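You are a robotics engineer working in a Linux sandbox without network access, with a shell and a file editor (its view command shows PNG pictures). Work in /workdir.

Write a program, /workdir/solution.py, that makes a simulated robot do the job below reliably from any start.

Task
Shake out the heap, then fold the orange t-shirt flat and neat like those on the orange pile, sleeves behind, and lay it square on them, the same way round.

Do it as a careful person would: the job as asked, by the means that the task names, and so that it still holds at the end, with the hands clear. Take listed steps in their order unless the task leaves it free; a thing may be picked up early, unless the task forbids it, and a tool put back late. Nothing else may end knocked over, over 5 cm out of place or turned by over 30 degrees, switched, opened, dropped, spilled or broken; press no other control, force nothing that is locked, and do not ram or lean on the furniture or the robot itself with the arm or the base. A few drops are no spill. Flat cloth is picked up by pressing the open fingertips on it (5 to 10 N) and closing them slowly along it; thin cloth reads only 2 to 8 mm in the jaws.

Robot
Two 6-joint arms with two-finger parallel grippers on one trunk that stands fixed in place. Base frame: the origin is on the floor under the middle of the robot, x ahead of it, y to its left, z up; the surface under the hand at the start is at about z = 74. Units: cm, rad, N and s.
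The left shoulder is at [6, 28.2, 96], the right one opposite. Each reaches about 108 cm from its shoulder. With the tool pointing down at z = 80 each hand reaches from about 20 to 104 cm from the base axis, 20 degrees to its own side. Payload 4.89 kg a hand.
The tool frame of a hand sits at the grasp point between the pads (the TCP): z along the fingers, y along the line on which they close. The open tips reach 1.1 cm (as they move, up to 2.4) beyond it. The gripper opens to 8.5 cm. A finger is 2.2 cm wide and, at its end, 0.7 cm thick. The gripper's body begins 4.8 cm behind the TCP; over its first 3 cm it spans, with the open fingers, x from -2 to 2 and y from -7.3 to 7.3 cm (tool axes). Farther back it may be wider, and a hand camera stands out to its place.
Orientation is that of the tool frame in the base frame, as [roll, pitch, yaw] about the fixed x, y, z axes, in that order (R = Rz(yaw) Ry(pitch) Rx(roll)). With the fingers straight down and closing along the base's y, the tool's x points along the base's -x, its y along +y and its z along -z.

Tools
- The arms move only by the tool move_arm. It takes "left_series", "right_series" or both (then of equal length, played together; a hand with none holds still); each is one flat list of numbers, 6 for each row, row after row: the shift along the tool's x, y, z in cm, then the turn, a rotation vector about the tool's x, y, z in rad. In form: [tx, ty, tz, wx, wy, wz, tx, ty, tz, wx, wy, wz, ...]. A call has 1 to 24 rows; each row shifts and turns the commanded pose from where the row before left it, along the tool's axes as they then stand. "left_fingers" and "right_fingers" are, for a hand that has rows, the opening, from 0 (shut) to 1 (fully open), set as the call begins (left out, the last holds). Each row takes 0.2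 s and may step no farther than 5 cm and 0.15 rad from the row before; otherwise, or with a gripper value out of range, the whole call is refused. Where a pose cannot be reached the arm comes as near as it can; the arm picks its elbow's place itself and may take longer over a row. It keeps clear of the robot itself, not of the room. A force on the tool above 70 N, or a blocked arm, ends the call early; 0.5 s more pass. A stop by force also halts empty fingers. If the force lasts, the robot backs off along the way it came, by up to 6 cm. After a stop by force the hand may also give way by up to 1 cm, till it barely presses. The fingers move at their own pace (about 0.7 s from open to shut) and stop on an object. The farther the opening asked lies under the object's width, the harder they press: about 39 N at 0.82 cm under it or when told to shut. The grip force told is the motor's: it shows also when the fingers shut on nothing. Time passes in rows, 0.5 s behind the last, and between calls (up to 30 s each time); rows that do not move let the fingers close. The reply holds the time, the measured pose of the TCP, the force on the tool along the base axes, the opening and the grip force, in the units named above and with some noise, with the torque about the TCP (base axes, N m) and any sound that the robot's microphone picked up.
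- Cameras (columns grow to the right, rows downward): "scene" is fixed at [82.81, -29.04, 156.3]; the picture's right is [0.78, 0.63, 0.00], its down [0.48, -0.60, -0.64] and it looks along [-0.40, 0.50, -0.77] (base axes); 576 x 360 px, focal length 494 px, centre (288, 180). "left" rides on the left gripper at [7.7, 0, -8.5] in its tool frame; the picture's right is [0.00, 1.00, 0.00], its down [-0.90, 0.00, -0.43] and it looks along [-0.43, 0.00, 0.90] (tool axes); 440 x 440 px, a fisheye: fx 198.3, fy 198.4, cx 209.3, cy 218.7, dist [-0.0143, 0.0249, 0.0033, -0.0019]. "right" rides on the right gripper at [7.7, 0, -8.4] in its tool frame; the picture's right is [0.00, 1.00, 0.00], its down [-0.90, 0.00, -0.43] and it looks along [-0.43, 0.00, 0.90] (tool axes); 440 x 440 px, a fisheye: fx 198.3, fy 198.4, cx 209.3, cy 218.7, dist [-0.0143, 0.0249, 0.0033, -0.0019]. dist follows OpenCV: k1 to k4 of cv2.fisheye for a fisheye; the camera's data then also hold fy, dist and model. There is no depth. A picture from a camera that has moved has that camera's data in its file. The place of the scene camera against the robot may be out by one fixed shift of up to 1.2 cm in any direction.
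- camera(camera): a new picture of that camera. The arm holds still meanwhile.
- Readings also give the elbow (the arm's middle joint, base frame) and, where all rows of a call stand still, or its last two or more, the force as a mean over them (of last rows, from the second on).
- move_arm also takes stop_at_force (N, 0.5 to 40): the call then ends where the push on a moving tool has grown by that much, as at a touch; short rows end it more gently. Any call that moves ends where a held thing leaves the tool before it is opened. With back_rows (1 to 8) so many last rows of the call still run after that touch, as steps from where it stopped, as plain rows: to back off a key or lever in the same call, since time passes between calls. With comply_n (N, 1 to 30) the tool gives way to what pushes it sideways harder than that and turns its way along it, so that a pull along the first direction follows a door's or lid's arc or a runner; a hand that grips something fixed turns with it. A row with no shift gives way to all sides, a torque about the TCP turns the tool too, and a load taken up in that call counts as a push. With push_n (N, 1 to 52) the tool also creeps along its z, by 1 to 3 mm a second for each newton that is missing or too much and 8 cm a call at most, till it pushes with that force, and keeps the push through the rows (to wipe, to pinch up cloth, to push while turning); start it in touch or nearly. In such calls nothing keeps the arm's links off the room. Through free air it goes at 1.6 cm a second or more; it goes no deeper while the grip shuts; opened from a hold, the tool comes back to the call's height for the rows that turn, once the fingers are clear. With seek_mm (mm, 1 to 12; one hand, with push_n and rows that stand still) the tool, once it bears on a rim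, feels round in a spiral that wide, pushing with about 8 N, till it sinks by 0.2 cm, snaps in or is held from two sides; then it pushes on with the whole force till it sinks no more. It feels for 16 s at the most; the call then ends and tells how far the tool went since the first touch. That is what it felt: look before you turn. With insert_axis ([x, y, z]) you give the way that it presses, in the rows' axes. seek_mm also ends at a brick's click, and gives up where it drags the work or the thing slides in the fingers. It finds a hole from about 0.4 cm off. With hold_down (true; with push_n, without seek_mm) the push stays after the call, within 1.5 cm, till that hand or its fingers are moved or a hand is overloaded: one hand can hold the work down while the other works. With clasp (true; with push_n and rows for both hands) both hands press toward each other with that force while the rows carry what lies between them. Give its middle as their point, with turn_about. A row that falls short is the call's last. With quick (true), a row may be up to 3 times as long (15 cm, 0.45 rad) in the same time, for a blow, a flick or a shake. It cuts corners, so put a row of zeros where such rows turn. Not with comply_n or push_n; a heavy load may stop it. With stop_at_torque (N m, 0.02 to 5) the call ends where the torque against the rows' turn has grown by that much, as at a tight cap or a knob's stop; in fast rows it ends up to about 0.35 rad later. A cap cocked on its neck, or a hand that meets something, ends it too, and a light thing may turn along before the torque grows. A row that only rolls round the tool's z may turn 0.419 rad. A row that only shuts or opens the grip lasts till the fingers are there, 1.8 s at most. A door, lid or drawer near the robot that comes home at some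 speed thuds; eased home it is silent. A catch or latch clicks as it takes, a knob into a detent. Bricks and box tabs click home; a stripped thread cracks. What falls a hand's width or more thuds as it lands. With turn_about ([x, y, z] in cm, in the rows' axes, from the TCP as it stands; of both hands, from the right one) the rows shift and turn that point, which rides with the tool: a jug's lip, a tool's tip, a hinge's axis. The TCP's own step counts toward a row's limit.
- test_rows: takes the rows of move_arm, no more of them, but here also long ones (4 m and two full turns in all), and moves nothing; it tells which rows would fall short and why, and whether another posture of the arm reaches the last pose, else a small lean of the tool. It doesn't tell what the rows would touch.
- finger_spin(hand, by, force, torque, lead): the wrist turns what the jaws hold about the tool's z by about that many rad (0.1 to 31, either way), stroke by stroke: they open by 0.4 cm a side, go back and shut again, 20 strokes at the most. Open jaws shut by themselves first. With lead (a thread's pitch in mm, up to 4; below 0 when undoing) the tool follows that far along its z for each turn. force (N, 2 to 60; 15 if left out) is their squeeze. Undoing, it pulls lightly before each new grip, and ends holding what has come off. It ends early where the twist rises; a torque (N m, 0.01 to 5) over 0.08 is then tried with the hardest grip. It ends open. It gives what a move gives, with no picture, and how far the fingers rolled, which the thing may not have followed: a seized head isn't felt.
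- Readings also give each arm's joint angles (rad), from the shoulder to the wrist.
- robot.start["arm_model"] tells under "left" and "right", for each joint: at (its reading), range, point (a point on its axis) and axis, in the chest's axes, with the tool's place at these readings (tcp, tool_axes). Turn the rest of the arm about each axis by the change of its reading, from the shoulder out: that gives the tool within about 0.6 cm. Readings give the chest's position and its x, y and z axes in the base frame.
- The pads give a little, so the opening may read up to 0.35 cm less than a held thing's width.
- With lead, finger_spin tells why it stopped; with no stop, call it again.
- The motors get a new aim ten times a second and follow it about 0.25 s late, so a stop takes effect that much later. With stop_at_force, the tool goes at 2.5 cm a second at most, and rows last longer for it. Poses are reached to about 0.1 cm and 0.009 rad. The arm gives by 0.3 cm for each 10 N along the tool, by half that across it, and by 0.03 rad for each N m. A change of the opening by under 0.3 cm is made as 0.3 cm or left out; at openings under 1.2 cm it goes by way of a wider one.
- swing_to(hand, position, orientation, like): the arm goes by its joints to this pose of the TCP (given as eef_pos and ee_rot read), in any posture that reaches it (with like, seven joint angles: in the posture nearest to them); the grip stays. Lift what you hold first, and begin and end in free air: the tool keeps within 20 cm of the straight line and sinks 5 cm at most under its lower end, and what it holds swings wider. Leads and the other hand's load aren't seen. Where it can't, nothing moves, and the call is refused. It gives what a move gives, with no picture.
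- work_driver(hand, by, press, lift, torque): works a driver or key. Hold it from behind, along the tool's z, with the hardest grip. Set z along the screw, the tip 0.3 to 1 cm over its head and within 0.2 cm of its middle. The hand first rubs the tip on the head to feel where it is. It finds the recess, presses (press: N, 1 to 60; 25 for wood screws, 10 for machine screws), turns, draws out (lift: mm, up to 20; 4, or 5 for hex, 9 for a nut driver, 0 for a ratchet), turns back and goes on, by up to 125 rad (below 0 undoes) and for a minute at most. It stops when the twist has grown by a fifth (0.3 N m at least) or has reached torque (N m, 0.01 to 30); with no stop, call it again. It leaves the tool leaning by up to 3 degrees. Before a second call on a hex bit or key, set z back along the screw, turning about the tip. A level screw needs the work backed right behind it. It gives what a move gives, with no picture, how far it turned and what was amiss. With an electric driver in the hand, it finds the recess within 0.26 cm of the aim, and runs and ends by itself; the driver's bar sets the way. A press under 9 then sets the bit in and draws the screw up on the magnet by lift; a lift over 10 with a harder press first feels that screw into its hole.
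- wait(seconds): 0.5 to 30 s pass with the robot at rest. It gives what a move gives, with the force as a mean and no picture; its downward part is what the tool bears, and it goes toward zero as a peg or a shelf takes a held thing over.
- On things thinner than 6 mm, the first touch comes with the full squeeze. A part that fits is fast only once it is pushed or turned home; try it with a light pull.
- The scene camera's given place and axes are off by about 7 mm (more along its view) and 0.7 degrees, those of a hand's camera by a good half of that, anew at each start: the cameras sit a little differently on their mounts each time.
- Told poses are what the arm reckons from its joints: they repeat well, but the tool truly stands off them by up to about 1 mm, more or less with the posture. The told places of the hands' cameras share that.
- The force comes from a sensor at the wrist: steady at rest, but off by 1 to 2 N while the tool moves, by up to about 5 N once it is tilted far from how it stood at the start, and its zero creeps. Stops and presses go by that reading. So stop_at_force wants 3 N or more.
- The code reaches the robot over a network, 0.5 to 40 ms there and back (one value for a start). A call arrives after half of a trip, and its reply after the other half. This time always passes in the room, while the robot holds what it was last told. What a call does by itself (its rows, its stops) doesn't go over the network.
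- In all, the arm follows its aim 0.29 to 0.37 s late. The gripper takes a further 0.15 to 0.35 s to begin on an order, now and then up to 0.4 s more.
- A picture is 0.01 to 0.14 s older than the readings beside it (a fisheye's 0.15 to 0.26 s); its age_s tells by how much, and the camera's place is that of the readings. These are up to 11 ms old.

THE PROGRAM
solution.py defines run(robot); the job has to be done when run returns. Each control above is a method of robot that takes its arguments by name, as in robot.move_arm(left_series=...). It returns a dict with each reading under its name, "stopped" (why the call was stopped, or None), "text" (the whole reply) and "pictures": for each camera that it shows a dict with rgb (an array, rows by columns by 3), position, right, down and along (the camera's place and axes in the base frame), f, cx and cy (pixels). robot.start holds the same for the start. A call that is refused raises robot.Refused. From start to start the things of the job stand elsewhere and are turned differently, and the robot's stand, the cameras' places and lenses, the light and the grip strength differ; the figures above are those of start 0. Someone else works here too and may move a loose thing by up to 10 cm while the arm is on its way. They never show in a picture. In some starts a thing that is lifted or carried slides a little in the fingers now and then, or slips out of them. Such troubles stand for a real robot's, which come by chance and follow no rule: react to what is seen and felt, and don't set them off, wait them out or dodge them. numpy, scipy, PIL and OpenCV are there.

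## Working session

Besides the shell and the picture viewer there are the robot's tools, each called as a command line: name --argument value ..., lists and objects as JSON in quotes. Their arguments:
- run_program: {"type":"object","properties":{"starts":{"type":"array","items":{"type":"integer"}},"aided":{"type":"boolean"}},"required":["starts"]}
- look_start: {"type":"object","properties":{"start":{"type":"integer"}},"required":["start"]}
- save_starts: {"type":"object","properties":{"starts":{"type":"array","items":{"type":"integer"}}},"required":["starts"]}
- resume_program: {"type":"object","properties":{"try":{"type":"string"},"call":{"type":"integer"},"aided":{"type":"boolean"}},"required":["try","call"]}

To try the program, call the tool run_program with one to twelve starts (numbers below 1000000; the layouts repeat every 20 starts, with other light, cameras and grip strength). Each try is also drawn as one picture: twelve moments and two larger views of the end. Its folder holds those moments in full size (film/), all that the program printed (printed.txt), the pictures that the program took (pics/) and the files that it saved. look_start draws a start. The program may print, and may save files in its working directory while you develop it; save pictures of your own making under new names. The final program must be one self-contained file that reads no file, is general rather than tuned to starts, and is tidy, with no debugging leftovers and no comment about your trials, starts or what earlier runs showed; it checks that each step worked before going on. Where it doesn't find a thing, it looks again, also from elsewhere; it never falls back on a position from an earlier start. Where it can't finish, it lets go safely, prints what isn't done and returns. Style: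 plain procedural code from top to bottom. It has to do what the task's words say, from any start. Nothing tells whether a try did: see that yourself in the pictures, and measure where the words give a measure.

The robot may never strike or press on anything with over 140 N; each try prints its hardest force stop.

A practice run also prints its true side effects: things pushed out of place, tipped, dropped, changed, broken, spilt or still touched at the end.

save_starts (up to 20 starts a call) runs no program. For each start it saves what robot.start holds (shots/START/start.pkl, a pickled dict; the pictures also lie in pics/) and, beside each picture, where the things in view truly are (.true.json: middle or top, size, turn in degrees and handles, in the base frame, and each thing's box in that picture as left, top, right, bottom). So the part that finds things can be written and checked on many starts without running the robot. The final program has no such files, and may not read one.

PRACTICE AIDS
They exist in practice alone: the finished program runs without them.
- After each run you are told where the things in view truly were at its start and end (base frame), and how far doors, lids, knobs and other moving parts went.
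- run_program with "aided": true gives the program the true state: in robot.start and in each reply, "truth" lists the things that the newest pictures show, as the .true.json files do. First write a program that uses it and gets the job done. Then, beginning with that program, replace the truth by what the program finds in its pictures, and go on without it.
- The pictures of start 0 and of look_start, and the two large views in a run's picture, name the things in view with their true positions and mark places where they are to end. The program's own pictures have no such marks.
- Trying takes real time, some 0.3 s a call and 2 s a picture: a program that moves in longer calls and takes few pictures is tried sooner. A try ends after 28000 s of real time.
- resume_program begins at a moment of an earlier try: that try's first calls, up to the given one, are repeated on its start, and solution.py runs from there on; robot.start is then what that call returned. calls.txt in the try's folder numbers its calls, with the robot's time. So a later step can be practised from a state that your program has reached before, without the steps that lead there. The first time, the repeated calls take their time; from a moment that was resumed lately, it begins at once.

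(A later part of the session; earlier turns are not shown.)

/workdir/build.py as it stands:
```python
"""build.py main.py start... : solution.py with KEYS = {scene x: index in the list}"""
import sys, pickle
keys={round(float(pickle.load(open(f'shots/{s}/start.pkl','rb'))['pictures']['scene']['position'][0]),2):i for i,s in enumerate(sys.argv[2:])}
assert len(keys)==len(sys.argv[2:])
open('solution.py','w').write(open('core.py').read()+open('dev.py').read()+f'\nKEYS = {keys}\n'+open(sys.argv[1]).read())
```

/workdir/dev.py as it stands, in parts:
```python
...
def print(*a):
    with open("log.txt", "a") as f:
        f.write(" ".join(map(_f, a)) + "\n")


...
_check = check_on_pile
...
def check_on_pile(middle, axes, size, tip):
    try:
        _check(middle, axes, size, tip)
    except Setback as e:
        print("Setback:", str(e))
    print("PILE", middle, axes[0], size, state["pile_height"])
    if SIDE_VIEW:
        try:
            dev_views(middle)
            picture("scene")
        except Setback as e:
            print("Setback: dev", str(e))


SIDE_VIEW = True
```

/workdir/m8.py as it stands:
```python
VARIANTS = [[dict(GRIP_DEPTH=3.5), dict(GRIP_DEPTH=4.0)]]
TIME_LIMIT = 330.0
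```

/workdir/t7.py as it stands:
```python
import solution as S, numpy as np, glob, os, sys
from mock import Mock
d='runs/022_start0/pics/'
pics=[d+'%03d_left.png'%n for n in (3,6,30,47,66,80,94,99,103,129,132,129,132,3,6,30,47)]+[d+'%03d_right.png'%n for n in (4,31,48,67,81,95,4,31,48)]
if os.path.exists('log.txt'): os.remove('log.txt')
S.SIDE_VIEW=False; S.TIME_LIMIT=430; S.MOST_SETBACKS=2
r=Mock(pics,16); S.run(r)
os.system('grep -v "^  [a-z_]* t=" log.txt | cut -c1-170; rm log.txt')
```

```bash
cd /workdir && python3 - <<'E'
s=open('dev.py').read()
s=s.replace('''    try:
        _check(middle, axes, size, tip)
    except Setback as e:
        print("Setback:", str(e))
''','''    failed = None
    try:
        _check(middle, axes, size, tip)
    except Setback as e:
        failed = e
''').replace('''            print("Setback: dev", str(e))

''','''            print("Setback: dev", str(e))
    if failed:
        raise failed

''')
open('dev.py','w').write(s)
E
tail -25 dev.py; echo 'VARIANTS=[]; TIME_LIMIT=800.0' > m8.py; python3 build.py m8.py; tail -4 solution.py; timeout 500 python3 t7.py 0 | tail -5
```

```text
    move({"left": [(at_height((66, middle[1] + 6), 32), tool_down())], "right": [away]}, step=10)
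    move({"right": [(at_height((min(middle[0] - 3, 85), middle[1] - 30), 9), tool_down(90, (0, 50)))]}, step=9)
    move({"right": [state["aim"]["right"]]})
    picture("right")
    move({"right": [away]}, step=10)


def check_on_pile(middle, axes, size, tip):
    failed = None
    try:
        _check(middle, axes, size, tip)
    except Setback as e:
        failed = e
    print("PILE", middle, axes[0], size, state["pile_height"])
    if SIDE_VIEW:
        try:
            dev_views(middle)
            picture("scene")
        except Setback as e:
            print("Setback: dev", str(e))
    if failed:
        raise failed


SIDE_VIEW = True
SIDE_VIEW = True

KEYS = {}
VARIANTS=[]; TIME_LIMIT=800.0
fit_outline -> ([32.61 24.53 -0.03], 0.38)
fit_outline -> ([-9.35 7.30], 0.38)
  check measure_folded_side False
Setback: the first side is not folded straight.
Not done: the shirt is not folded or laid on the pile.
```

run_program --starts '[60,61,62,63,64,65,66,67,68,69,70,71]' --aided true

```text
start 60: the program ran to its end; ended at 205 s after 123 calls; force stops 0; side effects: none; picture: runs/037_start60/film.png
truly, at the start (base frame, cm): orange t-shirt middle [54.8, 1.5, 77.6], its own corners (two of the hem, then the upper outer ends) [[48.8, 1.3, 74.4], [54.5, 1.8, 74.3], [58.2, -7.8, 74.3], [50.5, 8.6, 74.3]], the middle of its top edge [63.2, 0.1, 74.4], 19% lying open; yellow napkin middle [57.4, 45.8, 76.1], its own corners [[53.3, 51.2, 74.0], [49.5, 39.9, 75.0], [55.0, 38.0, 74.1], [69.3, 56.1, 74.1]], 26% lying open; folded orange t-shirt middle [85.9, 42.6, 77.1], turned -90.0 degrees; clamp board middle [58.5, -33.5, 76.9], turned -90.0 degrees; folded orange t-shirt middle [86.9, 42.9, 75.0], turned -93.0 degrees; blue clamp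 bar middle [74.7, -33.5, 74.7], turned -90.0 degrees
truly, at the end (base frame, cm): orange t-shirt middle [84.1, 42.2, 79.7], its own corners (two of the hem, then the upper outer ends) [[91.6, 43.7, 78.3], [91.6, 40.7, 78.6], [86.0, 46.3, 79.6], [88.3, 36.7, 80.3]], the middle of its top edge [96.6, 41.5, 78.3], 28% lying open; yellow napkin middle [57.4, 45.8, 76.1], its own corners [[53.3, 51.2, 74.0], [49.5, 39.9, 75.0], [55.0, 38.0, 74.1], [69.3, 56.1, 74.1]], 26% lying open; folded orange t-shirt middle [85.9, 42.6, 77.1], turned -90.0 degrees; folded orange t-shirt middle [86.9, 42.9, 75.0], turned -93.0 degrees; blue clamp bar middle [74.7, -33.5, 74.7], turned -90.0 degrees

start 61: the program ran to its end; ended at 824 s after 450 calls; force stops 0; side effects: none; picture: runs/037_start61/film.png
truly, at the start (base frame, cm): orange t-shirt middle [59.8, -8.5, 77.6], its own corners (two of the hem, then the upper outer ends) [[53.8, -8.7, 74.4], [59.5, -8.2, 74.3], [63.2, -17.8, 74.3], [55.5, -1.4, 74.3]], the middle of its top edge [68.2, -9.9, 74.4], 19% lying open; clamp board middle [63.5, -43.5, 76.9], turned -90.0 degrees; yellow napkin middle [62.4, 35.8, 76.1], its own corners [[58.3, 41.2, 74.0], [54.5, 29.9, 75.0], [60.0, 28.0, 74.1], [74.3, 46.1, 74.1]], 26% lying open; blue clamp bar middle [79.7, -43.5, 74.7], turned -90.0 degrees; black knob nut middle [68.0, -62.7, 74.8], turned 90.0 degrees; round blue block middle [60.0, -63.5, 74.8], turned 90.0 degrees; black knob nut middle [74.5, -62.7, 74.8], turned 90.0 degrees; shallow wooden tray middle [94.9, -45.5, 76.2], turned -97.0 degrees
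truly, at the end (base frame, cm): orange t-shirt middle [76.8, 1.2, 75.5], its own corners (two of the hem, then the upper outer ends) [[78.3, -19.6, 74.5], [64.1, -0.9, 75.1], [73.0, 21.7, 74.3], [81.3, -17.5, 76.7]], the middle of its top edge [70.9, 5.4, 76.1], 35% lying open

start 62: the program ran to its end; ended at 567 s after 325 calls; force stops 0; side effects: none; picture: runs/037_start62/film.png
truly, at the start (base frame, cm): orange t-shirt middle [54.8, 1.5, 77.6], its own corners (two of the hem, then the upper outer ends) [[48.8, 1.3, 74.4], [54.5, 1.8, 74.3], [58.2, -7.8, 74.3], [50.5, 8.6, 74.3]], the middle of its top edge [63.2, 0.1, 74.4], 19% lying open; yellow napkin middle [57.4, 45.8, 76.1], its own corners [[53.3, 51.2, 74.0], [49.5, 39.9, 75.0], [55.0, 38.0, 74.1], [69.3, 56.1, 74.1]], 26% lying open; folded orange t-shirt middle [85.8, 42.0, 77.1], turned -87.0 degrees; folded orange t-shirt middle [87.0, 42.6, 75.0], turned -89.0 degrees; clamp board middle [58.5, -33.5, 76.9], turned -90.0 degrees; blue clamp bar middle [74.7, -33.5, 74.7], turned -90.0 degrees
truly, at the end (base frame, cm): orange t-shirt middle [84.0, 42.1, 79.7], its own corners (two of the hem, then the upper outer ends) [[92.5, 44.7, 78.4], [92.4, 40.1, 79.2], [84.5, 46.3, 79.4], [89.3, 37.7, 80.2]], the middle of its top edge [96.0, 41.4, 79.0], 27% lying open; yellow napkin middle [57.4, 45.8, 76.1], its own corners [[53.3, 51.2, 74.0], [49.5, 39.8, 75.0], [55.0, 38.0, 74.1], [69.3, 56.1, 74.1]], 26% lying open; folded orange t-shirt middle [85.8, 42.0, 77.1], turned -87.0 degrees; folded orange t-shirt middle [87.0, 42.6, 75.0], turned -89.0 degrees; blue clamp bar middle [74.7, -33.5, 74.7], turned -90.0 degrees

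start 63: the program ran to its end; ended at 780 s after 445 calls; force stops 0; side effects: none; picture: runs/037_start63/film.png
truly, at the start (base frame, cm): orange t-shirt middle [59.1, 5.5, 77.6], its own corners (two of the hem, then the upper outer ends) [[65.2, 5.7, 74.4], [59.5, 5.2, 74.3], [55.8, 14.8, 74.3], [63.5, -1.6, 74.3]], the middle of its top edge [50.8, 6.9, 74.2], 19% lying open; clamp board middle [63.5, -28.5, 76.9], turned -90.0 degrees; blue clamp bar middle [79.7, -28.5, 74.7], turned -90.0 degrees; yellow napkin middle [62.4, 50.8, 76.1], its own corners [[58.3, 56.2, 74.0], [54.5, 44.9, 75.0], [60.0, 43.0, 74.1], [74.3, 61.1, 74.1]], 26% lying open; black knob nut middle [68.0, -47.7, 74.8], turned 90.0 degrees; black knob nut middle [74.5, -47.7, 74.8], turned 90.0 degrees; round blue block middle [60.0, -48.5, 74.8], turned 90.0 degrees; shallow wooden tray middle [96.8, -28.3, 76.2], turned -92.0 degrees; folded orange t-shirt middle [90.5, 49.3, 77.1], turned -81.0 degrees; folded orange t-shirt middle [91.6, 50.4, 75.0], turned -83.0 degrees
truly, at the end (base frame, cm): orange t-shirt middle [88.5, 48.3, 79.6], its own corners (two of the hem, then the upper outer ends) [[98.5, 51.5, 79.0], [97.3, 47.0, 79.8], [90.8, 53.0, 79.5], [92.7, 43.7, 80.1]], the middle of its top edge [100.5, 49.0, 78.3], 26% lying open; yellow napkin middle [62.4, 50.8, 76.1], its own corners [[58.3, 56.2, 74.1], [54.5, 44.8, 75.0], [60.0, 43.0, 74.1], [74.3, 61.1, 74.1]], 26% lying open; folded orange t-shirt middle [90.5, 49.2, 77.1], turned -81.0 degrees; folded orange t-shirt middle [91.6, 50.4, 75.0], turned -83.0 degrees; cream bead middle [67.0, 87.0, 74.9], turned 90.0 degrees

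start 64: the program ran to its end; ended at 239 s after 140 calls; force stops 0; side effects: none; picture: runs/037_start64/film.png
truly, at the start (base frame, cm): orange t-shirt middle [59.1, -4.5, 77.6], its own corners (two of the hem, then the upper outer ends) [[65.2, -4.3, 74.4], [59.5, -4.8, 74.3], [55.8, 4.8, 74.3], [63.5, -11.6, 74.3]], the middle of its top edge [50.8, -3.1, 74.2], 19% lying open; clamp board middle [63.5, -38.5, 76.9], turned -90.0 degrees; yellow napkin middle [62.4, 40.8, 76.1], its own corners [[58.3, 46.2, 74.0], [54.5, 34.9, 75.0], [60.0, 33.0, 74.1], [74.3, 51.1, 74.1]], 26% lying open; folded orange t-shirt middle [88.6, 39.2, 77.1], turned -93.0 degrees; blue clamp bar middle [79.7, -38.5, 74.7], turned -90.0 degrees; folded orange t-shirt middle [89.6, 39.2, 75.0], turned -96.0 degrees; round blue block middle [60.0, -58.5, 74.8], turned 90.0 degrees; black knob nut middle [68.0, -57.7, 74.8], turned 90.0 degrees; black knob nut middle [74.5, -57.7, 74.8], turned 90.0 degrees
truly, at the end (base frame, cm): orange t-shirt middle [86.1, 38.5, 79.7], its own corners (two of the hem, then the upper outer ends) [[95.1, 39.8, 79.0], [93.8, 34.5, 78.7], [87.3, 41.3, 79.2], [88.9, 34.4, 80.2]], the middle of its top edge [97.9, 36.2, 79.5], 25% lying open; yellow napkin middle [62.4, 40.8, 76.1], its own corners [[58.3, 46.2, 74.0], [54.5, 34.9, 75.0], [60.0, 33.0, 74.1], [74.3, 51.1, 74.1]], 26% lying open; folded orange t-shirt middle [88.6, 39.2, 77.1], turned -93.0 degrees; folded orange t-shirt middle [89.6, 39.2, 75.0], turned -96.0 degrees; cream bead middle [67.0, 77.0, 74.9], turned 90.0 degrees; cream bead middle [62.0, 77.0, 74.9], turned 90.0 degrees

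start 65: the program ran to its end; ended at 821 s after 460 calls; force stops 0; side effects: none; picture: runs/037_start65/film.png
truly, at the start (base frame, cm): orange t-shirt middle [54.1, -9.5, 77.6], its own corners (two of the hem, then the upper outer ends) [[60.2, -9.3, 74.4], [54.5, -9.8, 74.3], [50.8, -0.2, 74.3], [58.5, -16.6, 74.3]], the middle of its top edge [45.8, -8.1, 74.2], 19% lying open; clamp board middle [58.5, -43.5, 76.9], turned -90.0 degrees; yellow napkin middle [57.4, 35.8, 76.1], its own corners [[53.3, 41.2, 74.0], [49.5, 29.9, 75.0], [55.0, 28.0, 74.1], [69.3, 46.1, 74.1]], 26% lying open; blue clamp bar middle [74.7, -43.5, 74.7], turned -90.0 degrees; round blue block middle [55.0, -63.5, 74.8], turned 90.0 degrees; black knob nut middle [63.0, -62.7, 74.8], turned 90.0 degrees; black knob nut middle [69.5, -62.7, 74.8], turned 90.0 degrees
truly, at the end (base frame, cm): orange t-shirt middle [73.0, 3.8, 75.3], its own corners (two of the hem, then the upper outer ends) [[76.2, -21.0, 74.7], [66.7, -8.5, 75.7], [65.9, 17.7, 76.1], [66.7, -0.9, 74.3]], the middle of its top edge [73.4, 21.5, 74.4], 47% lying open

start 66: the program ran to its end; ended at 547 s after 309 calls; force stops 0; side effects: none; picture: runs/037_start66/film.png
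truly, at the start (base frame, cm): orange t-shirt middle [54.8, -3.5, 77.6], its own corners (two of the hem, then the upper outer ends) [[48.8, -3.7, 74.4], [54.5, -3.1, 74.3], [58.2, -12.8, 74.3], [50.5, 3.6, 74.3]], the middle of its top edge [63.2, -4.9, 74.4], 19% lying open; blue clamp bar middle [74.7, -38.5, 74.7], turned -90.0 degrees; clamp board middle [58.5, -38.5, 76.9], turned -90.0 degrees; yellow napkin middle [57.4, 40.8, 76.1], its own corners [[53.3, 46.2, 74.0], [49.5, 34.9, 75.0], [55.0, 33.0, 74.1], [69.3, 51.1, 74.1]], 26% lying open; shallow wooden tray middle [90.5, -37.1, 76.2], turned -88.0 degrees; black knob nut middle [69.5, -57.7, 74.8], turned 90.0 degrees; black knob nut middle [63.0, -57.7, 74.8], turned 90.0 degrees; round blue block middle [55.0, -58.5, 74.8], turned 90.0 degrees
truly, at the end (base frame, cm): orange t-shirt middle [82.5, 38.2, 79.6], its own corners (two of the hem, then the upper outer ends) [[91.9, 40.4, 79.1], [91.8, 36.6, 79.9], [84.3, 41.8, 79.1], [85.7, 34.7, 80.3]], the middle of its top edge [94.5, 37.6, 80.4], 27% lying open; yellow napkin middle [57.4, 40.8, 76.1], its own corners [[53.3, 46.2, 74.0], [49.5, 34.9, 75.0], [55.0, 33.0, 74.1], [69.3, 51.1, 74.1]], 26% lying open; folded orange t-shirt middle [85.2, 38.4, 77.1], turned -90.0 degrees; folded orange t-shirt middle [86.2, 38.6, 75.0], turned -93.0 degrees

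start 67: the program ran to its end; ended at 432 s after 252 calls; force stops 0; side effects: none; picture: runs/037_start67/film.png
truly, at the start (base frame, cm): orange t-shirt middle [59.1, 0.5, 77.6], its own corners (two of the hem, then the upper outer ends) [[65.2, 0.7, 74.4], [59.5, 0.2, 74.3], [55.8, 9.8, 74.3], [63.5, -6.6, 74.3]], the middle of its top edge [50.8, 1.9, 74.2], 19% lying open; clamp board middle [63.5, -33.5, 76.9], turned -90.0 degrees; blue clamp bar middle [79.7, -33.5, 74.7], turned -90.0 degrees; round blue block middle [60.0, -53.5, 74.8], turned 90.0 degrees; black knob nut middle [68.0, -52.7, 74.8], turned 90.0 degrees
truly, at the end (base frame, cm): orange t-shirt middle [89.7, 43.8, 79.5], its own corners (two of the hem, then the upper outer ends) [[97.8, 47.9, 79.2], [97.3, 43.1, 79.7], [90.6, 48.2, 79.1], [94.0, 39.3, 79.9]], the middle of its top edge [102.1, 44.3, 78.3], 27% lying open; yellow napkin middle [62.4, 45.8, 76.1], its own corners [[58.3, 51.2, 74.0], [54.5, 39.9, 75.0], [60.0, 38.0, 74.1], [74.3, 56.1, 74.1]], 26% lying open; folded orange t-shirt middle [91.7, 44.3, 77.1], turned -85.0 degrees; folded orange t-shirt middle [92.9, 45.1, 75.0], turned -88.0 degrees; cream bead middle [67.0, 82.0, 74.9], turned 90.0 degrees; cream bead middle [62.0, 82.0, 74.9], turned 90.0 degrees

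start 68: the program ran to its end; ended at 200 s after 119 calls; force stops 0; side effects: none; picture: runs/037_start68/film.png
truly, at the start (base frame, cm): orange t-shirt middle [54.8, 6.5, 77.6], its own corners (two of the hem, then the upper outer ends) [[48.8, 6.3, 74.4], [54.5, 6.8, 74.3], [58.2, -2.8, 74.3], [50.5, 13.6, 74.3]], the middle of its top edge [63.2, 5.1, 74.4], 19% lying open; yellow napkin middle [57.4, 50.8, 76.1], its own corners [[53.3, 56.2, 74.0], [49.5, 44.9, 75.0], [55.0, 43.0, 74.1], [69.3, 61.1, 74.1]], 26% lying open; clamp board middle [58.5, -28.5, 76.9], turned -90.0 degrees; folded orange t-shirt middle [84.0, 48.8, 77.1], turned -83.0 degrees; folded orange t-shirt middle [85.2, 49.7, 75.0], turned -86.0 degrees; blue clamp bar middle [74.7, -28.5, 74.7], turned -90.0 degrees
truly, at the end (base frame, cm): orange t-shirt middle [82.8, 49.1, 79.7], its own corners (two of the hem, then the upper outer ends) [[91.3, 52.1, 79.2], [90.7, 49.5, 79.9], [83.7, 52.7, 79.1], [87.6, 45.6, 80.2]], the middle of its top edge [94.4, 50.4, 79.1], 27% lying open; yellow napkin middle [57.4, 50.8, 76.1], its own corners [[53.3, 56.2, 74.0], [49.5, 44.9, 75.0], [55.0, 43.0, 74.1], [69.3, 61.1, 74.1]], 26% lying open; folded orange t-shirt middle [84.0, 48.8, 77.1], turned -83.0 degrees; folded orange t-shirt middle [85.2, 49.7, 75.0], turned -86.0 degrees; cream bead middle [62.0, 87.0, 74.9], turned 90.0 degrees

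start 69: the program ran to its end; ended at 205 s after 122 calls; force stops 0; side effects: none; picture: runs/037_start69/film.png
truly, at the start (base frame, cm): orange t-shirt middle [64.8, 1.5, 77.6], its own corners (two of the hem, then the upper outer ends) [[58.8, 1.3, 74.4], [64.5, 1.8, 74.3], [68.2, -7.8, 74.3], [60.5, 8.6, 74.3]], the middle of its top edge [73.2, 0.1, 74.4], 19% lying open; clamp board middle [68.5, -33.5, 76.9], turned -90.0 degrees; round blue block middle [65.0, -53.5, 74.8], turned 90.0 degrees; blue clamp bar middle [84.7, -33.5, 74.7], turned -90.0 degrees; yellow napkin middle [67.4, 45.8, 76.1], its own corners [[63.3, 51.2, 74.0], [59.5, 39.9, 75.0], [65.0, 38.0, 74.1], [79.3, 56.1, 74.1]], 26% lying open; black knob nut middle [73.0, -52.7, 74.8], turned 90.0 degrees
truly, at the end (base frame, cm): orange t-shirt middle [90.4, 43.5, 79.6], its own corners (two of the hem, then the upper outer ends) [[98.4, 46.5, 78.3], [97.1, 43.3, 78.8], [90.6, 47.6, 79.8], [96.0, 39.3, 79.9]], the middle of its top edge [103.2, 44.2, 78.3], 27% lying open; yellow napkin middle [67.4, 45.8, 76.1], its own corners [[63.3, 51.2, 74.0], [59.5, 39.9, 75.0], [65.0, 38.0, 74.1], [79.3, 56.1, 74.1]], 26% lying open; folded orange t-shirt middle [93.3, 43.9, 77.1], turned -80.0 degrees; folded orange t-shirt middle [94.4, 45.1, 75.0], turned -83.0 degrees; corner post middle [50.0, 82.6, 80.8], turned -90.0 degrees

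start 70: the program ran to its end; ended at 241 s after 137 calls; force stops 0; side effects: none; picture: runs/037_start70/film.png
truly, at the start (base frame, cm): orange t-shirt middle [54.1, 0.5, 77.6], its own corners (two of the hem, then the upper outer ends) [[60.2, 0.7, 74.4], [54.5, 0.2, 74.3], [50.8, 9.8, 74.3], [58.5, -6.6, 74.3]], the middle of its top edge [45.8, 1.9, 74.2], 19% lying open; clamp board middle [58.5, -33.5, 76.9], turned -90.0 degrees; yellow napkin middle [57.4, 45.8, 76.1], its own corners [[53.3, 51.2, 74.0], [49.5, 39.9, 75.0], [55.0, 38.0, 74.1], [69.3, 56.1, 74.1]], 26% lying open
truly, at the end (base frame, cm): orange t-shirt middle [82.6, 46.9, 79.6], its own corners (two of the hem, then the upper outer ends) [[92.0, 47.2, 79.3], [91.2, 44.5, 79.4], [83.8, 50.6, 79.0], [85.7, 41.7, 80.2]], the middle of its top edge [94.3, 44.7, 78.3], 27% lying open; yellow napkin middle [57.4, 45.8, 76.1], its own corners [[53.3, 51.2, 74.0], [49.5, 39.8, 75.0], [55.0, 38.0, 74.1], [69.3, 56.1, 74.1]], 26% lying open; folded orange t-shirt middle [84.8, 47.0, 77.1], turned -98.0 degrees; folded orange t-shirt middle [85.8, 46.7, 75.0], turned -100.0 degrees; cream bead middle [62.0, 82.0, 74.9], turned 90.0 degrees; cream bead middle [57.0, 82.0, 74.9], turned 90.0 degrees; cream bead middle [52.0, 82.0, 74.9], turned 90.0 degrees

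start 71: the program ran to its end; ended at 811 s after 461 calls; force stops 0; side effects: none; picture: runs/037_start71/film.png
truly, at the start (base frame, cm): orange t-shirt middle [59.1, -4.5, 77.6], its own corners (two of the hem, then the upper outer ends) [[65.3, -4.2, 74.4], [59.5, -4.8, 74.3], [55.8, 4.8, 74.3], [63.5, -11.5, 74.3]], the middle of its top edge [50.8, -3.1, 74.2], 19% lying open; yellow napkin middle [62.4, 40.8, 76.1], its own corners [[58.3, 46.2, 74.0], [54.5, 34.9, 75.0], [60.0, 33.0, 74.1], [74.3, 51.1, 74.1]], 26% lying open; clamp board middle [63.5, -38.5, 76.9], turned -90.0 degrees; blue clamp bar middle [79.7, -38.5, 74.7], turned -90.0 degrees; round blue block middle [60.0, -58.5, 74.8], turned 90.0 degrees; black knob nut middle [68.0, -57.7, 74.8], turned 90.0 degrees
truly, at the end (base frame, cm): orange t-shirt middle [53.9, 1.6, 75.8], its own corners (two of the hem, then the upper outer ends) [[53.2, 9.9, 78.0], [76.0, 4.0, 76.3], [47.8, 11.9, 78.2], [38.5, -5.0, 74.1]], the middle of its top edge [43.9, 7.7, 74.4], 35% lying open
```

```bash
cd /workdir && python3 summ.py runs/037_* | cut -c1-900; python3 fin.py runs/037_*
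```

```text
037_start60 c H+ H+ 0.10 n(0.97,0.05|0.16) 0.04 n(1.80,10.12|0.24) S1  s 24.92 [32.43 34.37] S2 [44.25 19.25] 0.21 PK 22.54 9.51 . . ON 7.00 [1.63 0.00] [-12.00 -9.25] [12.75 9.00] The shirt lies folded on the pile.
037_start61 c H+ H+ 0.08 n(-0.23,-0.63|0.08) 0.10 n(0.13,10.21|0.17) S1  s 23.69 [31.15 34.41] S2 [19.80 42.76] 0.12 PK 22.68 9.62 . . ON!! 7.40 [3.75 0.64] <<the shirt does not lie square on the pile.>>
     . draw_in fetch c! . draw_in fetch c c H- c H+ 0.09 n(-0.92,0.42|0.22) 0.10 n(0.66,9.71|0.19) S1  s 23.86 [31.32 34.24] S2 [19.54 43.00] 0.19 PK 22.36 9.68 . . ON!! 7.00 [2.89 0.39] <<the shirt does not lie square on the pile.>>
     . draw_in fetch H- c! . draw_in fetch c H- c c c c c . draw_in fetch c <<the shirt would not lie flat in time.>>
     Not done: the shirt is not shaken out, folded or laid on the pile.
037_start62 c H+ H+ 0.12 n(-0.29,-0.06|0.17) 0.07 n(0.93,9.21|0.16) S1  s 23.94 [30.74 33.97] S2 [19.26 43.18] 0.18 PK 21.99 9.40 . . ON!! 7.00 [2.87 -0.03] <<the shirt does not lie square on the pile.>>
     . draw_in fetch c c c c H- c H+ 0.15 n(-1.07,0.78|0.15) 0.12 n(0.76,9.27|0.12) S1  s 24.42 [31.04 33.91] S2 [43.00 18.75] 0.13 PK 21.81 9.04 . . ON 6.80 [1.83 0.65] [-11.99 -9.45] [12.92 9.79] The shirt lies folded on the pile.
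037_start63 c H- c c c H- c H+ 0.10 n(0.62,0.16|0.19) 0.09 n(1.50,9.43|0.26) S1  s 24.87 [32.25 33.16] S2 [44.00 18.50] 0.16 PK 21.77 9.10 . . ON!! 7.00 [-0.43 0.17] <<the shirt does not lie square on the pile.>>
     NOTE (free_hands, run) (right hand out of reach, approached as far as the arm can: row 1 (row 1: joint 3 at its end (1 is at the shoulder); short by 0.8 cm and 0.0 rad)) . draw_in fetch c H- c c c c c . draw_in fetch c c H- c H+ 0.09 n(0.44,-0.07|0.21) 0.11 n(1.52,9.95|0.26) S1  s 25.13 [32.85 34.50] S2 [44.25 18.75] 0.15 PK 21.80 9.13 . . ON 7.20 [0.43 -0.20] [-11.80 -10.34] [12.23 9.20] The shirt lies folded on the pile.
037_start64 c H- c H+ 0.14 n(-1.11,-1.46|0.18) 0.19 n(0.20,9.92|0.18) S1  s 24.11 [30.15 34.33] S2 [18.74 42.89] 0.16 PK 21.46 9.21 . . ON 7.00 [1.38 -1.00] [-11.98 -10.52] [11.63 9.07] The shirt lies folded on the pile.
037_start65 c H- c H+ 0.11 n(-0.88,0.45|0.17) 0.12 n(0.67,9.59|0.18) S1  s 24.95 [31.58 34.51] S2 [43.25 19.25] 0.18 PK 21.72 9.29 . . ON!! 7.20 [0.74 -0.29] [-13.07 -9.84] [11.65 9.61] <<the shirt stands out over the pile.>>
     . draw_in fetch c c c c c c draw_in fetch c c c c c c . draw_in fetch c c c c c c . draw_in fetch c <<the shirt would not lie flat in time.>>
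     Not done: the shirt is not shaken out, folded or laid on the pile.
037_start66 c H+ H+ 0.13 n(-0.30,0.20|0.15) 0.13 n(0.56,9.04|0.16) S1  s 23.72 [31.77 33.21] S2 [43.25 18.75] 0.16 PK 20.63 8.97 . . ON!! 6.80 [-0.75 1.00] <<the shirt does not lie square on the pile.>>
     . draw_in fetch c c c H+ c H+ 0.18 n(-0.23,-0.61|0.16) 0.11 n(0.83,9.92|0.16) S1  s 24.57 [32.67 34.15] S2 [43.25 19.50] 0.10 PK 21.14 9.58 . . ON 6.80 [-0.05 -0.25] [-12.00 -10.12] [11.25 9.62] The shirt lies folded on the pile.
037_start67 c H- c c H+ c (move_pair, stretch) (stopped in row 1 (left hand): the held thing left the tool; the commanded pose is now the measured one)] << (row 1 (left hand): the held thing left the tool>>
     draw_in c H+ c c c H+ c H+ 0.13 n(-0.55,1.05|0.12) 0.11 n(0.93,9.42|0.18) S1  s 25.16 [31.35 34.28] S2 [19.21 43.49] 0.14 PK 22.00 9.34 . . . ON 6.80 [1.29 -0.18] [-11.84 -9.94] [13.13 9.55] The shirt lies folded on the pile.
037_start68 c H+ H+ 0.11 n(0.43,-1.26|0.15) 0.12 n(1.02,10.09|0.27) S1  s 24.83 [32.06 34.53] S2 [43.77 19.74] 0.16 PK 22.31 9.46 . . . . . ON 6.80 [2.25 0.49] [-11.17 -9.33] [13.24 10.05] The shirt lies folded on the pile.
037_start69 c H+ H+ 0.12 n(0.30,-0.71|0.14) 0.10 n(0.69,10.17|0.17) S1  s 24.52 [31.26 33.73] S2 [43.25 18.75] 0.15 PK 21.95 9.33 . . ON 7.20 [1.11 0.04] [-12.33 -9.54] [11.84 9.33] The shirt lies folded on the pile.
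037_start70 c H- c H+ 0.14 n(0.30,-0.67|0.17) 0.10 n(1.26,9.93|0.19) S1  s 24.88 [31.57 34.58] S2 [18.82 43.50] 0.16 PK 21.85 9.16 . . ON 7.20 [0.82 -0.27] [-11.94 -9.94] [11.79 8.88] The shirt lies folded on the pile.
037_start71 c H- c H+ 0.14 n(-0.18,-0.62|0.17) 0.09 n(0.89,9.38|0.16) S1  s 24.11 [31.76 34.12] S2 [18.11 43.84] 0.15 PK 21.64 8.77 . . ON!! 7.00 [-1.24 0.25] <<the shirt does not lie square on the pile.>>
     . draw_in fetch c c H- c H+ 0.11 n(0.76,0.90|0.21) 0.14 n(1.15,9.93|0.17) S1  s 24.95 [30.64 34.29] S2 [18.46 44.01] 0.12 PK 22.13 8.88 . . ON!! 7.40 [2.50 -0.50] <<the shirt does not lie square on the pile.>>
     . draw_in fetch c c H- c c c c draw_in fetch c H- c! . draw_in fetch <<the shirt would not lie flat in time.>>
     Not done: the shirt is not shaken out, folded or laid on the pile.
start60  strip 3.2 pk 4.2 meas [-0.7 -0.1] | top 3.4 u -0.3 0.1 v 1.2 -0.9 neck 10.7 -1.1
start61  strip 3.5 pk 4.7 meas [ 0.6 -0. ] | top 3.4 u 1.0 1.3 v 0.4 -0.7 neck 11.5 -2.8
start62  strip 3.5 pk 5.6 meas [-0.  -0.1] | top 3.8 u 0.3 0.7 v 0.5 -0.4 neck 10.2 -1.1
start63  strip 3.2 pk 6.0 meas [-0.9 -0.3] | top 3.5 u -0.4 -0.6 v 0.8 -1.3 neck 9.8 -1.9
start64  strip 3.6 pk 5.8 meas [-0.8 -0.5] | top 4.0 u 0.2 -1.6 v -0.0 -1.5 neck 9.4 -2.5
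start65  strip 3.8 pk 5.3 meas [-0.8 -0. ] | top 3.8 u -0.3 -0.4 v 0.6 -0.9 neck 9.6 -1.0
start66  strip 3.2 pk 4.9 meas [-0.5 -0. ] | top 3.7 u -0.6 -2.7 v 0.4 -0.7 neck 9.3 -0.8
start67  strip 3.0 pk 5.4 meas [-1.2 -0.2] | top 3.3 u -0.7 -0.2 v 0.8 -0.5 neck 10.4 -0.9
start68  strip 4.5 pk 5.2 meas [-0.2  0.4] | top 3.9 u 0.8 0.2 v 1.2 -1.0 neck 10.5 0.3
start69  strip 3.3 pk 5.2 meas [-1.1 -0.1] | top 3.8 u -1.4 -0.9 v 1.3 -0.9 neck 9.8 -1.4
start70  strip 3.7 pk 4.9 meas [-0.5 -0.1] | top 3.6 u 0.4 -1.1 v 0.5 -1.1 neck 9.7 -1.0
start71  strip 3.0 pk 5.3 meas [-0.9  0.4] | top 4.1 u 0.2 0.6 v 1.1 -1.5 neck 10.6 -1.1
```

```bash
cd /workdir && cat > land.py <<'E'
"""every landing: truth vs. check values"""
import sys,re,numpy as np
def landings(d):
    log=open(d+'/log.txt').read()
    parts=log.split('\nPILE ')
    out=[]
    for i in range(1,len(parts)):
        before,after=parts[i-1],parts[i]
        T=[eval(l[6:]) for l in after.split('Setback')[0].split('\n') if l.startswith('TRUTH')]
        S=[t for t in T if t['name']=='orange t-shirt']; P=[t for t in T if t['name'].startswith('folded') and t['centre'][2]>76]
        if not S or not P: continue
        P=P[0]; s=S[0]; a=np.radians(P['yaw']+90); A=np.array([[np.cos(a),np.sin(a)],[-np.sin(a),np.cos(a)]]); c=np.array(P['centre'][:2])
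        nums=[float(x) for x in re.findall(r'-?\d+\.\d+',after.split('\n')[0])]
        k=(np.array(s['corners'])[:,:2]-c)@A.T; n=A@(np.array(s['neck'][:2])-c)
        off=re.findall(r'check_on_pile (\w+) .*off=\[(\S+) (\S+)\](.*)',before)
        pk=re.findall(r'check measure_packet \w+ length=(\S+)',before)
        gap=re.findall(r'take_packet t=.*?gap (\S+)',before)
        out.append(dict(d=d,i=i,s=s,P=P,A=A,c=c,meas=A@(np.array(nums[:2])-c),size=nums[4:6],h=nums[6],axis=np.degrees(np.arctan2(nums[3],nums[2])-a),k=k,n=n,off=[float(x) for x in off[-1][1:3]] if off else None,ok=off[-1][0] if off else None,pk=float(pk[-1]),gap=float(gap[-1]),rest=off[-1][3] if off else ''))
    return out
if __name__=='__main__':
  for d in sys.argv[1:]:
    for L in landings(d):
        k=L['k']; s=L['s']
        e=k[1]-k[0]; 
        print('%-6s#%d pk %.1f gap %.2f meas %s size %s ax %.1f| top %.1f near %.1f far %.1f v %.1f %.1f neck %.1f %.1f | off %s %s'%(d.split('/')[-1][:3]+'_'+d.split('start')[-1],L['i'],L['pk'],L['gap'],np.round(L['meas'],1),L['size'],L['axis'],s['top_z']-78.2,k[:,0].min()+11.45,k[:,0].max()-11.45,k[:,1].min()+9.45,k[:,1].max()-9.45,*L['n'],L['off'],L['ok']))
E
python3 land.py runs/037_* runs/032_*; grep -h TRUTH runs/037_start60/log.txt | cut -c1-1500
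```

```text
037_60#1 pk 22.5 gap 0.80 meas [-0.7 -0.1] size [21.75, 18.25] ax -0.0| top 3.4 near -0.3 far 0.1 v 1.2 -0.9 neck 10.7 -1.1 | off [1.63, 0.0] True
037_61#1 pk 22.7 gap 0.73 meas [ 0.7 -0. ] size [22.02, 18.39] ax -0.5| top 4.3 near 2.0 far 1.3 v 0.8 -0.1 neck 11.4 -1.3 | off [3.75, 0.64] False
037_61#2 pk 22.4 gap 0.68 meas [ 0.6 -0. ] size [21.93, 18.3] ax -0.5| top 3.4 near 1.0 far 1.3 v 0.4 -0.7 neck 11.5 -2.8 | off [2.89, 0.39] False
037_62#1 pk 22.0 gap 0.70 meas [-0.1 -0.1] size [21.61, 18.35] ax 1.6| top 4.1 near 0.9 far 1.0 v 0.4 -1.1 neck 10.7 0.3 | off [2.87, -0.03] False
037_62#2 pk 21.8 gap 0.78 meas [-0.  -0.1] size [21.6, 18.19] ax 1.0| top 3.8 near 0.3 far 0.7 v 0.5 -0.4 neck 10.2 -1.1 | off [1.83, 0.65] True
037_63#1 pk 21.8 gap 0.96 meas [-0.9 -0.3] size [21.41, 18.3] ax 0.2| top 3.3 near -1.3 far -0.8 v 0.7 -1.2 neck 9.5 -1.1 | off [-0.43, 0.17] False
037_63#2 pk 21.8 gap 0.93 meas [-0.9 -0.2] size [21.4, 18.32] ax -1.0| top 3.5 near -0.4 far -0.5 v 0.9 -1.2 neck 9.8 -1.8 | off [0.43, -0.2] True
037_64#1 pk 21.5 gap 0.72 meas [-0.8 -0.5] size [21.53, 18.15] ax 0.7| top 4.0 near 0.2 far -1.6 v -0.0 -1.5 neck 9.4 -2.5 | off [1.38, -1.0] True
037_65#1 pk 21.7 gap 0.96 meas [-0.8 -0. ] size [21.66, 18.64] ax 0.2| top 3.8 near -0.3 far -0.4 v 0.6 -0.9 neck 9.6 -1.0 | off [0.74, -0.29] False
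037_66#1 pk 20.6 gap 1.00 meas [-0.3 -0.1] size [21.5, 18.25] ax -0.0| top 3.4 near -1.0 far -2.1 v 1.1 -0.6 neck 7.6 0.4 | off [-0.75, 1.0] False
037_66#2 pk 21.1 gap 1.00 meas [-0.5 -0. ] size [21.25, 18.0] ax -0.0| top 3.7 near -0.6 far -2.7 v 0.4 -0.7 neck 9.3 -0.8 | off [-0.05, -0.25] True
037_67#1 pk 22.0 gap 0.84 meas [-1.2 -0.2] size [21.44, 18.36] ax 0.1| top 3.3 near -0.7 far -0.2 v 0.8 -0.5 neck 10.4 -0.9 | off [1.29, -0.18] True
037_68#1 pk 22.3 gap 0.83 meas [-0.2  0.4] size [21.35, 18.42] ax 0.5| top 3.9 near 0.8 far 0.2 v 1.2 -1.0 neck 10.5 0.3 | off [2.25, 0.49] True
037_69#1 pk 21.9 gap 0.71 meas [-1.1 -0.1] size [21.79, 18.25] ax -0.8| top 3.8 near -1.4 far -0.9 v 1.3 -0.9 neck 9.8 -1.4 | off [1.11, 0.04] True
037_70#1 pk 21.9 gap 0.80 meas [-0.5 -0.1] size [21.64, 18.22] ax 0.5| top 3.6 near 0.4 far -1.1 v 0.5 -1.1 neck 9.7 -1.0 | off [0.82, -0.27] True
037_71#1 pk 21.6 gap 1.01 meas [-0.9  0.4] size [21.5, 18.25] ax -1.0| top 3.8 near -1.7 far -1.9 v 1.2 -0.7 neck 7.8 -0.6 | off [-1.24, 0.25] False
037_71#2 pk 22.1 gap 0.61 meas [-0.9  0.4] size [21.5, 18.25] ax -1.0| top 4.1 near 0.2 far 0.6 v 1.1 -1.5 neck 10.6 -1.1 | off [2.5, -0.5] False
032_41#1 pk 21.5 gap 0.85 meas [-0.2 -0.7] size [21.48, 18.6] ax 0.1| top 4.6 near -0.5 far -0.4 v -0.1 -0.7 neck 10.5 -4.5 | off [2.34, 0.33] True
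032_43#1 pk 21.8 gap 0.84 meas [-0.8  0.4] size [21.63, 18.48] ax 1.4| top 4.0 near 0.0 far -2.2 v 1.1 0.9 neck 10.8 -1.3 | off [1.78, 1.66] True
032_44#1 pk 21.2 gap 0.67 meas [-0.5 -0.4] size [21.54, 18.22] ax 0.7| top 3.5 near 0.9 far -1.7 v 0.2 -0.7 neck 10.0 -1.0 | off [1.03, 0.38] True
032_45#1 pk 21.2 gap 0.79 meas [-0.1 -0.1] size [21.7, 18.29] ax 0.2| top 3.5 near 0.1 far -1.3 v 0.7 -0.6 neck 10.0 -0.8 | off [1.23, 0.12] True
032_47#1 pk 20.9 gap 0.89 meas [ 0.3 -0.5] size [21.87, 18.6] ax 0.8| top 3.8 near 0.1 far -0.4 v 1.0 -0.2 neck 8.8 -1.3 | off [1.14, 1.05] True
032_50#1 pk 21.2 gap 0.92 meas [-0.2 -0.3] size [21.71, 18.36] ax 0.5| top 3.9 near -0.1 far 0.0 v 1.1 0.0 neck 9.1 -0.0 | off [1.11, 1.16] True
032_52#1 pk 20.8 gap 0.80 meas [-0.5 -0.2] size [21.57, 18.25] ax -1.1| top 4.2 near -0.4 far -0.7 v 1.5 0.8 neck 8.9 -2.9 | off [0.31, 2.02] False
032_53#1 pk 21.8 gap 0.88 meas [ 0.  -0.1] size [21.54, 18.51] ax 0.6| top 3.8 near 0.1 far -0.2 v 2.1 -0.5 neck 10.5 -0.6 | off [1.92, 0.82] True
032_54#1 pk 21.0 gap 0.73 meas [-0.1 -0. ] size [21.64, 18.2] ax -0.1| top 4.4 near 1.2 far -0.5 v 0.3 0.4 neck 10.6 0.2 | off [1.27, 1.59] True
032_55#1 pk 21.1 gap 0.76 meas [-1.2 -0.3] size [21.36, 18.27] ax -0.4| top 3.9 near -0.1 far -1.0 v 0.6 -1.1 neck 8.9 -1.9 | off [0.44, 0.1] True
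032_57#1 pk 21.6 gap 0.69 meas [0.1 0.5] size [21.79, 18.46] ax -0.1| top 3.8 near 1.5 far 1.6 v 1.4 0.2 neck 11.2 -0.3 | off [2.29, 1.69] True
TRUTH {'name': 'orange t-shirt', 'centre': [84.1, 42.2, 79.7], 'corners': [[75.5, 51.1, 79.6], [74.2, 34.4, 78.7], [97.5, 36.5, 78.4], [94.1, 50.2, 79.7]], 'top_z': 81.6, 'own_corners': [[91.6, 43.7, 78.3], [91.6, 40.7, 78.6], [86.0, 46.3, 79.6], [88.3, 36.7, 80.3]], 'lies_open': 0.28, 'neck': [96.6, 41.5, 78.3]}
TRUTH {'name': 'folded orange t-shirt', 'centre': [85.9, 42.6, 77.1], 'size': [18.9, 22.9, 2.1], 'yaw': -90.0, 'tilt': 0, 'foot_top_z': [76.1, 78.2]}
TRUTH {'name': 'folded orange t-shirt', 'centre': [86.9, 42.9, 75.0], 'size': [18.9, 22.9, 2.1], 'yaw': -93.0, 'tilt': 0, 'foot_top_z': [73.8, 76.2]}
```

View /workdir/viz/z.png

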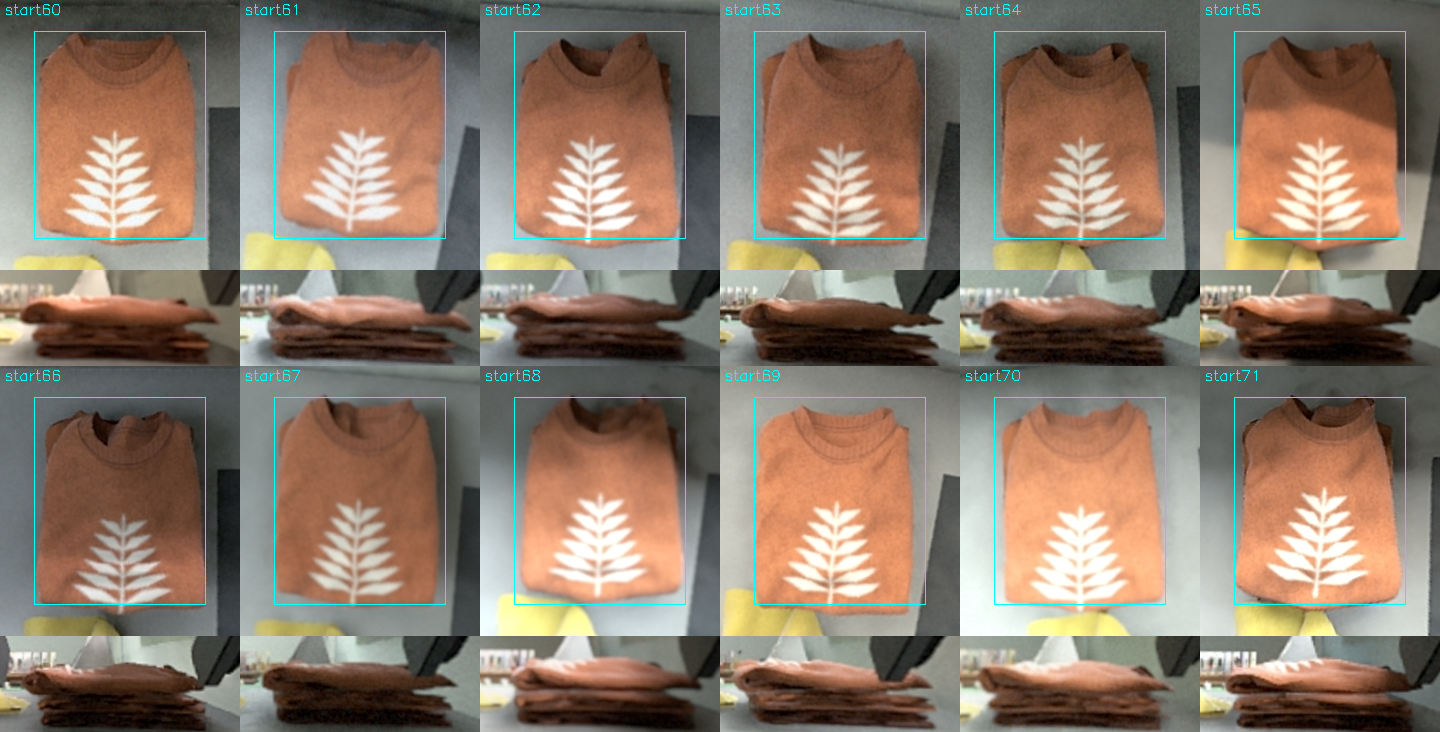

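```bash
cd /workdir && cat res2.py; python3 res2.py runs/037_start6[0-9] runs/037_start7*; python3 -c "
from PIL import Image; print(Image.open('viz/r.png').size)"
```

```text
"""per fold attempt: flat, first side, strip, packet"""
import sys,glob,cv2,numpy as np,core as C
from devlib import *
rows=[]
for d in sys.argv[1:]:
    fs=sorted(glob.glob(d+'/pics/*_left.png')); P=[loadpic(f) for f in fs]
    hs=[round(p['position'][2]-74-8.5) for p in P]; down=[abs(p['along'][0]-0.43)<0.02 for p in P]
    for i,h in enumerate(hs):
        if h==38 and down[i]:
            ims=[]
            for j,hh in zip(range(i-1,i+3),(42,38,36,32)):
                if j>=len(P) or abs(hs[j]-hh)>0.6 or not down[j] or (ims and ims[-1].max()==0): ims.append(np.zeros((200,{42:200,38:200,36:200,32:120}[hh],3),np.uint8)); continue
                n=int(fs[j].split('/')[-1][:3]); pics=[P[j],loadpic(glob.glob(d+'/pics/%03d_right.png'%(n+1))[0])]
                c=(P[j]['position']+pics[1]['position'])[:2]/2+{42:(0,0),38:(1,0),36:(0,0),32:(0,0)}[hh]
                w=120 if hh==32 else 200; g=0.26
                X,Y=np.meshgrid(c[0]-g*(np.arange(200)-100),c[1]-g*(np.arange(w)-w/2),indexing='ij'); im=0;k=1e-6
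                for p in pics:
                    px,seen=C.project(p,np.dstack([X,Y,np.full(X.shape,75.5)])); wgt=seen*np.exp(-abs(Y-p['position'][1])/3); im=im+cv2.remap(p['rgb'],px,None,cv2.INTER_CUBIC)*wgt[...,None]; k=k+wgt
                ims.append((255*np.clip(im/k[...,None]/255,0,1)**0.75).astype(np.uint8))
            im=np.hstack(ims); cv2.putText(im,d.split('start')[-1],(4,14),0,0.5,(0,255,255),1); rows.append(im)
if len(rows)%2: rows.append(rows[0]*0)
save('viz/r.png',np.vstack([np.hstack(rows[i:i+2]) for i in range(0,len(rows),2)]))
(1440, 1600)
```

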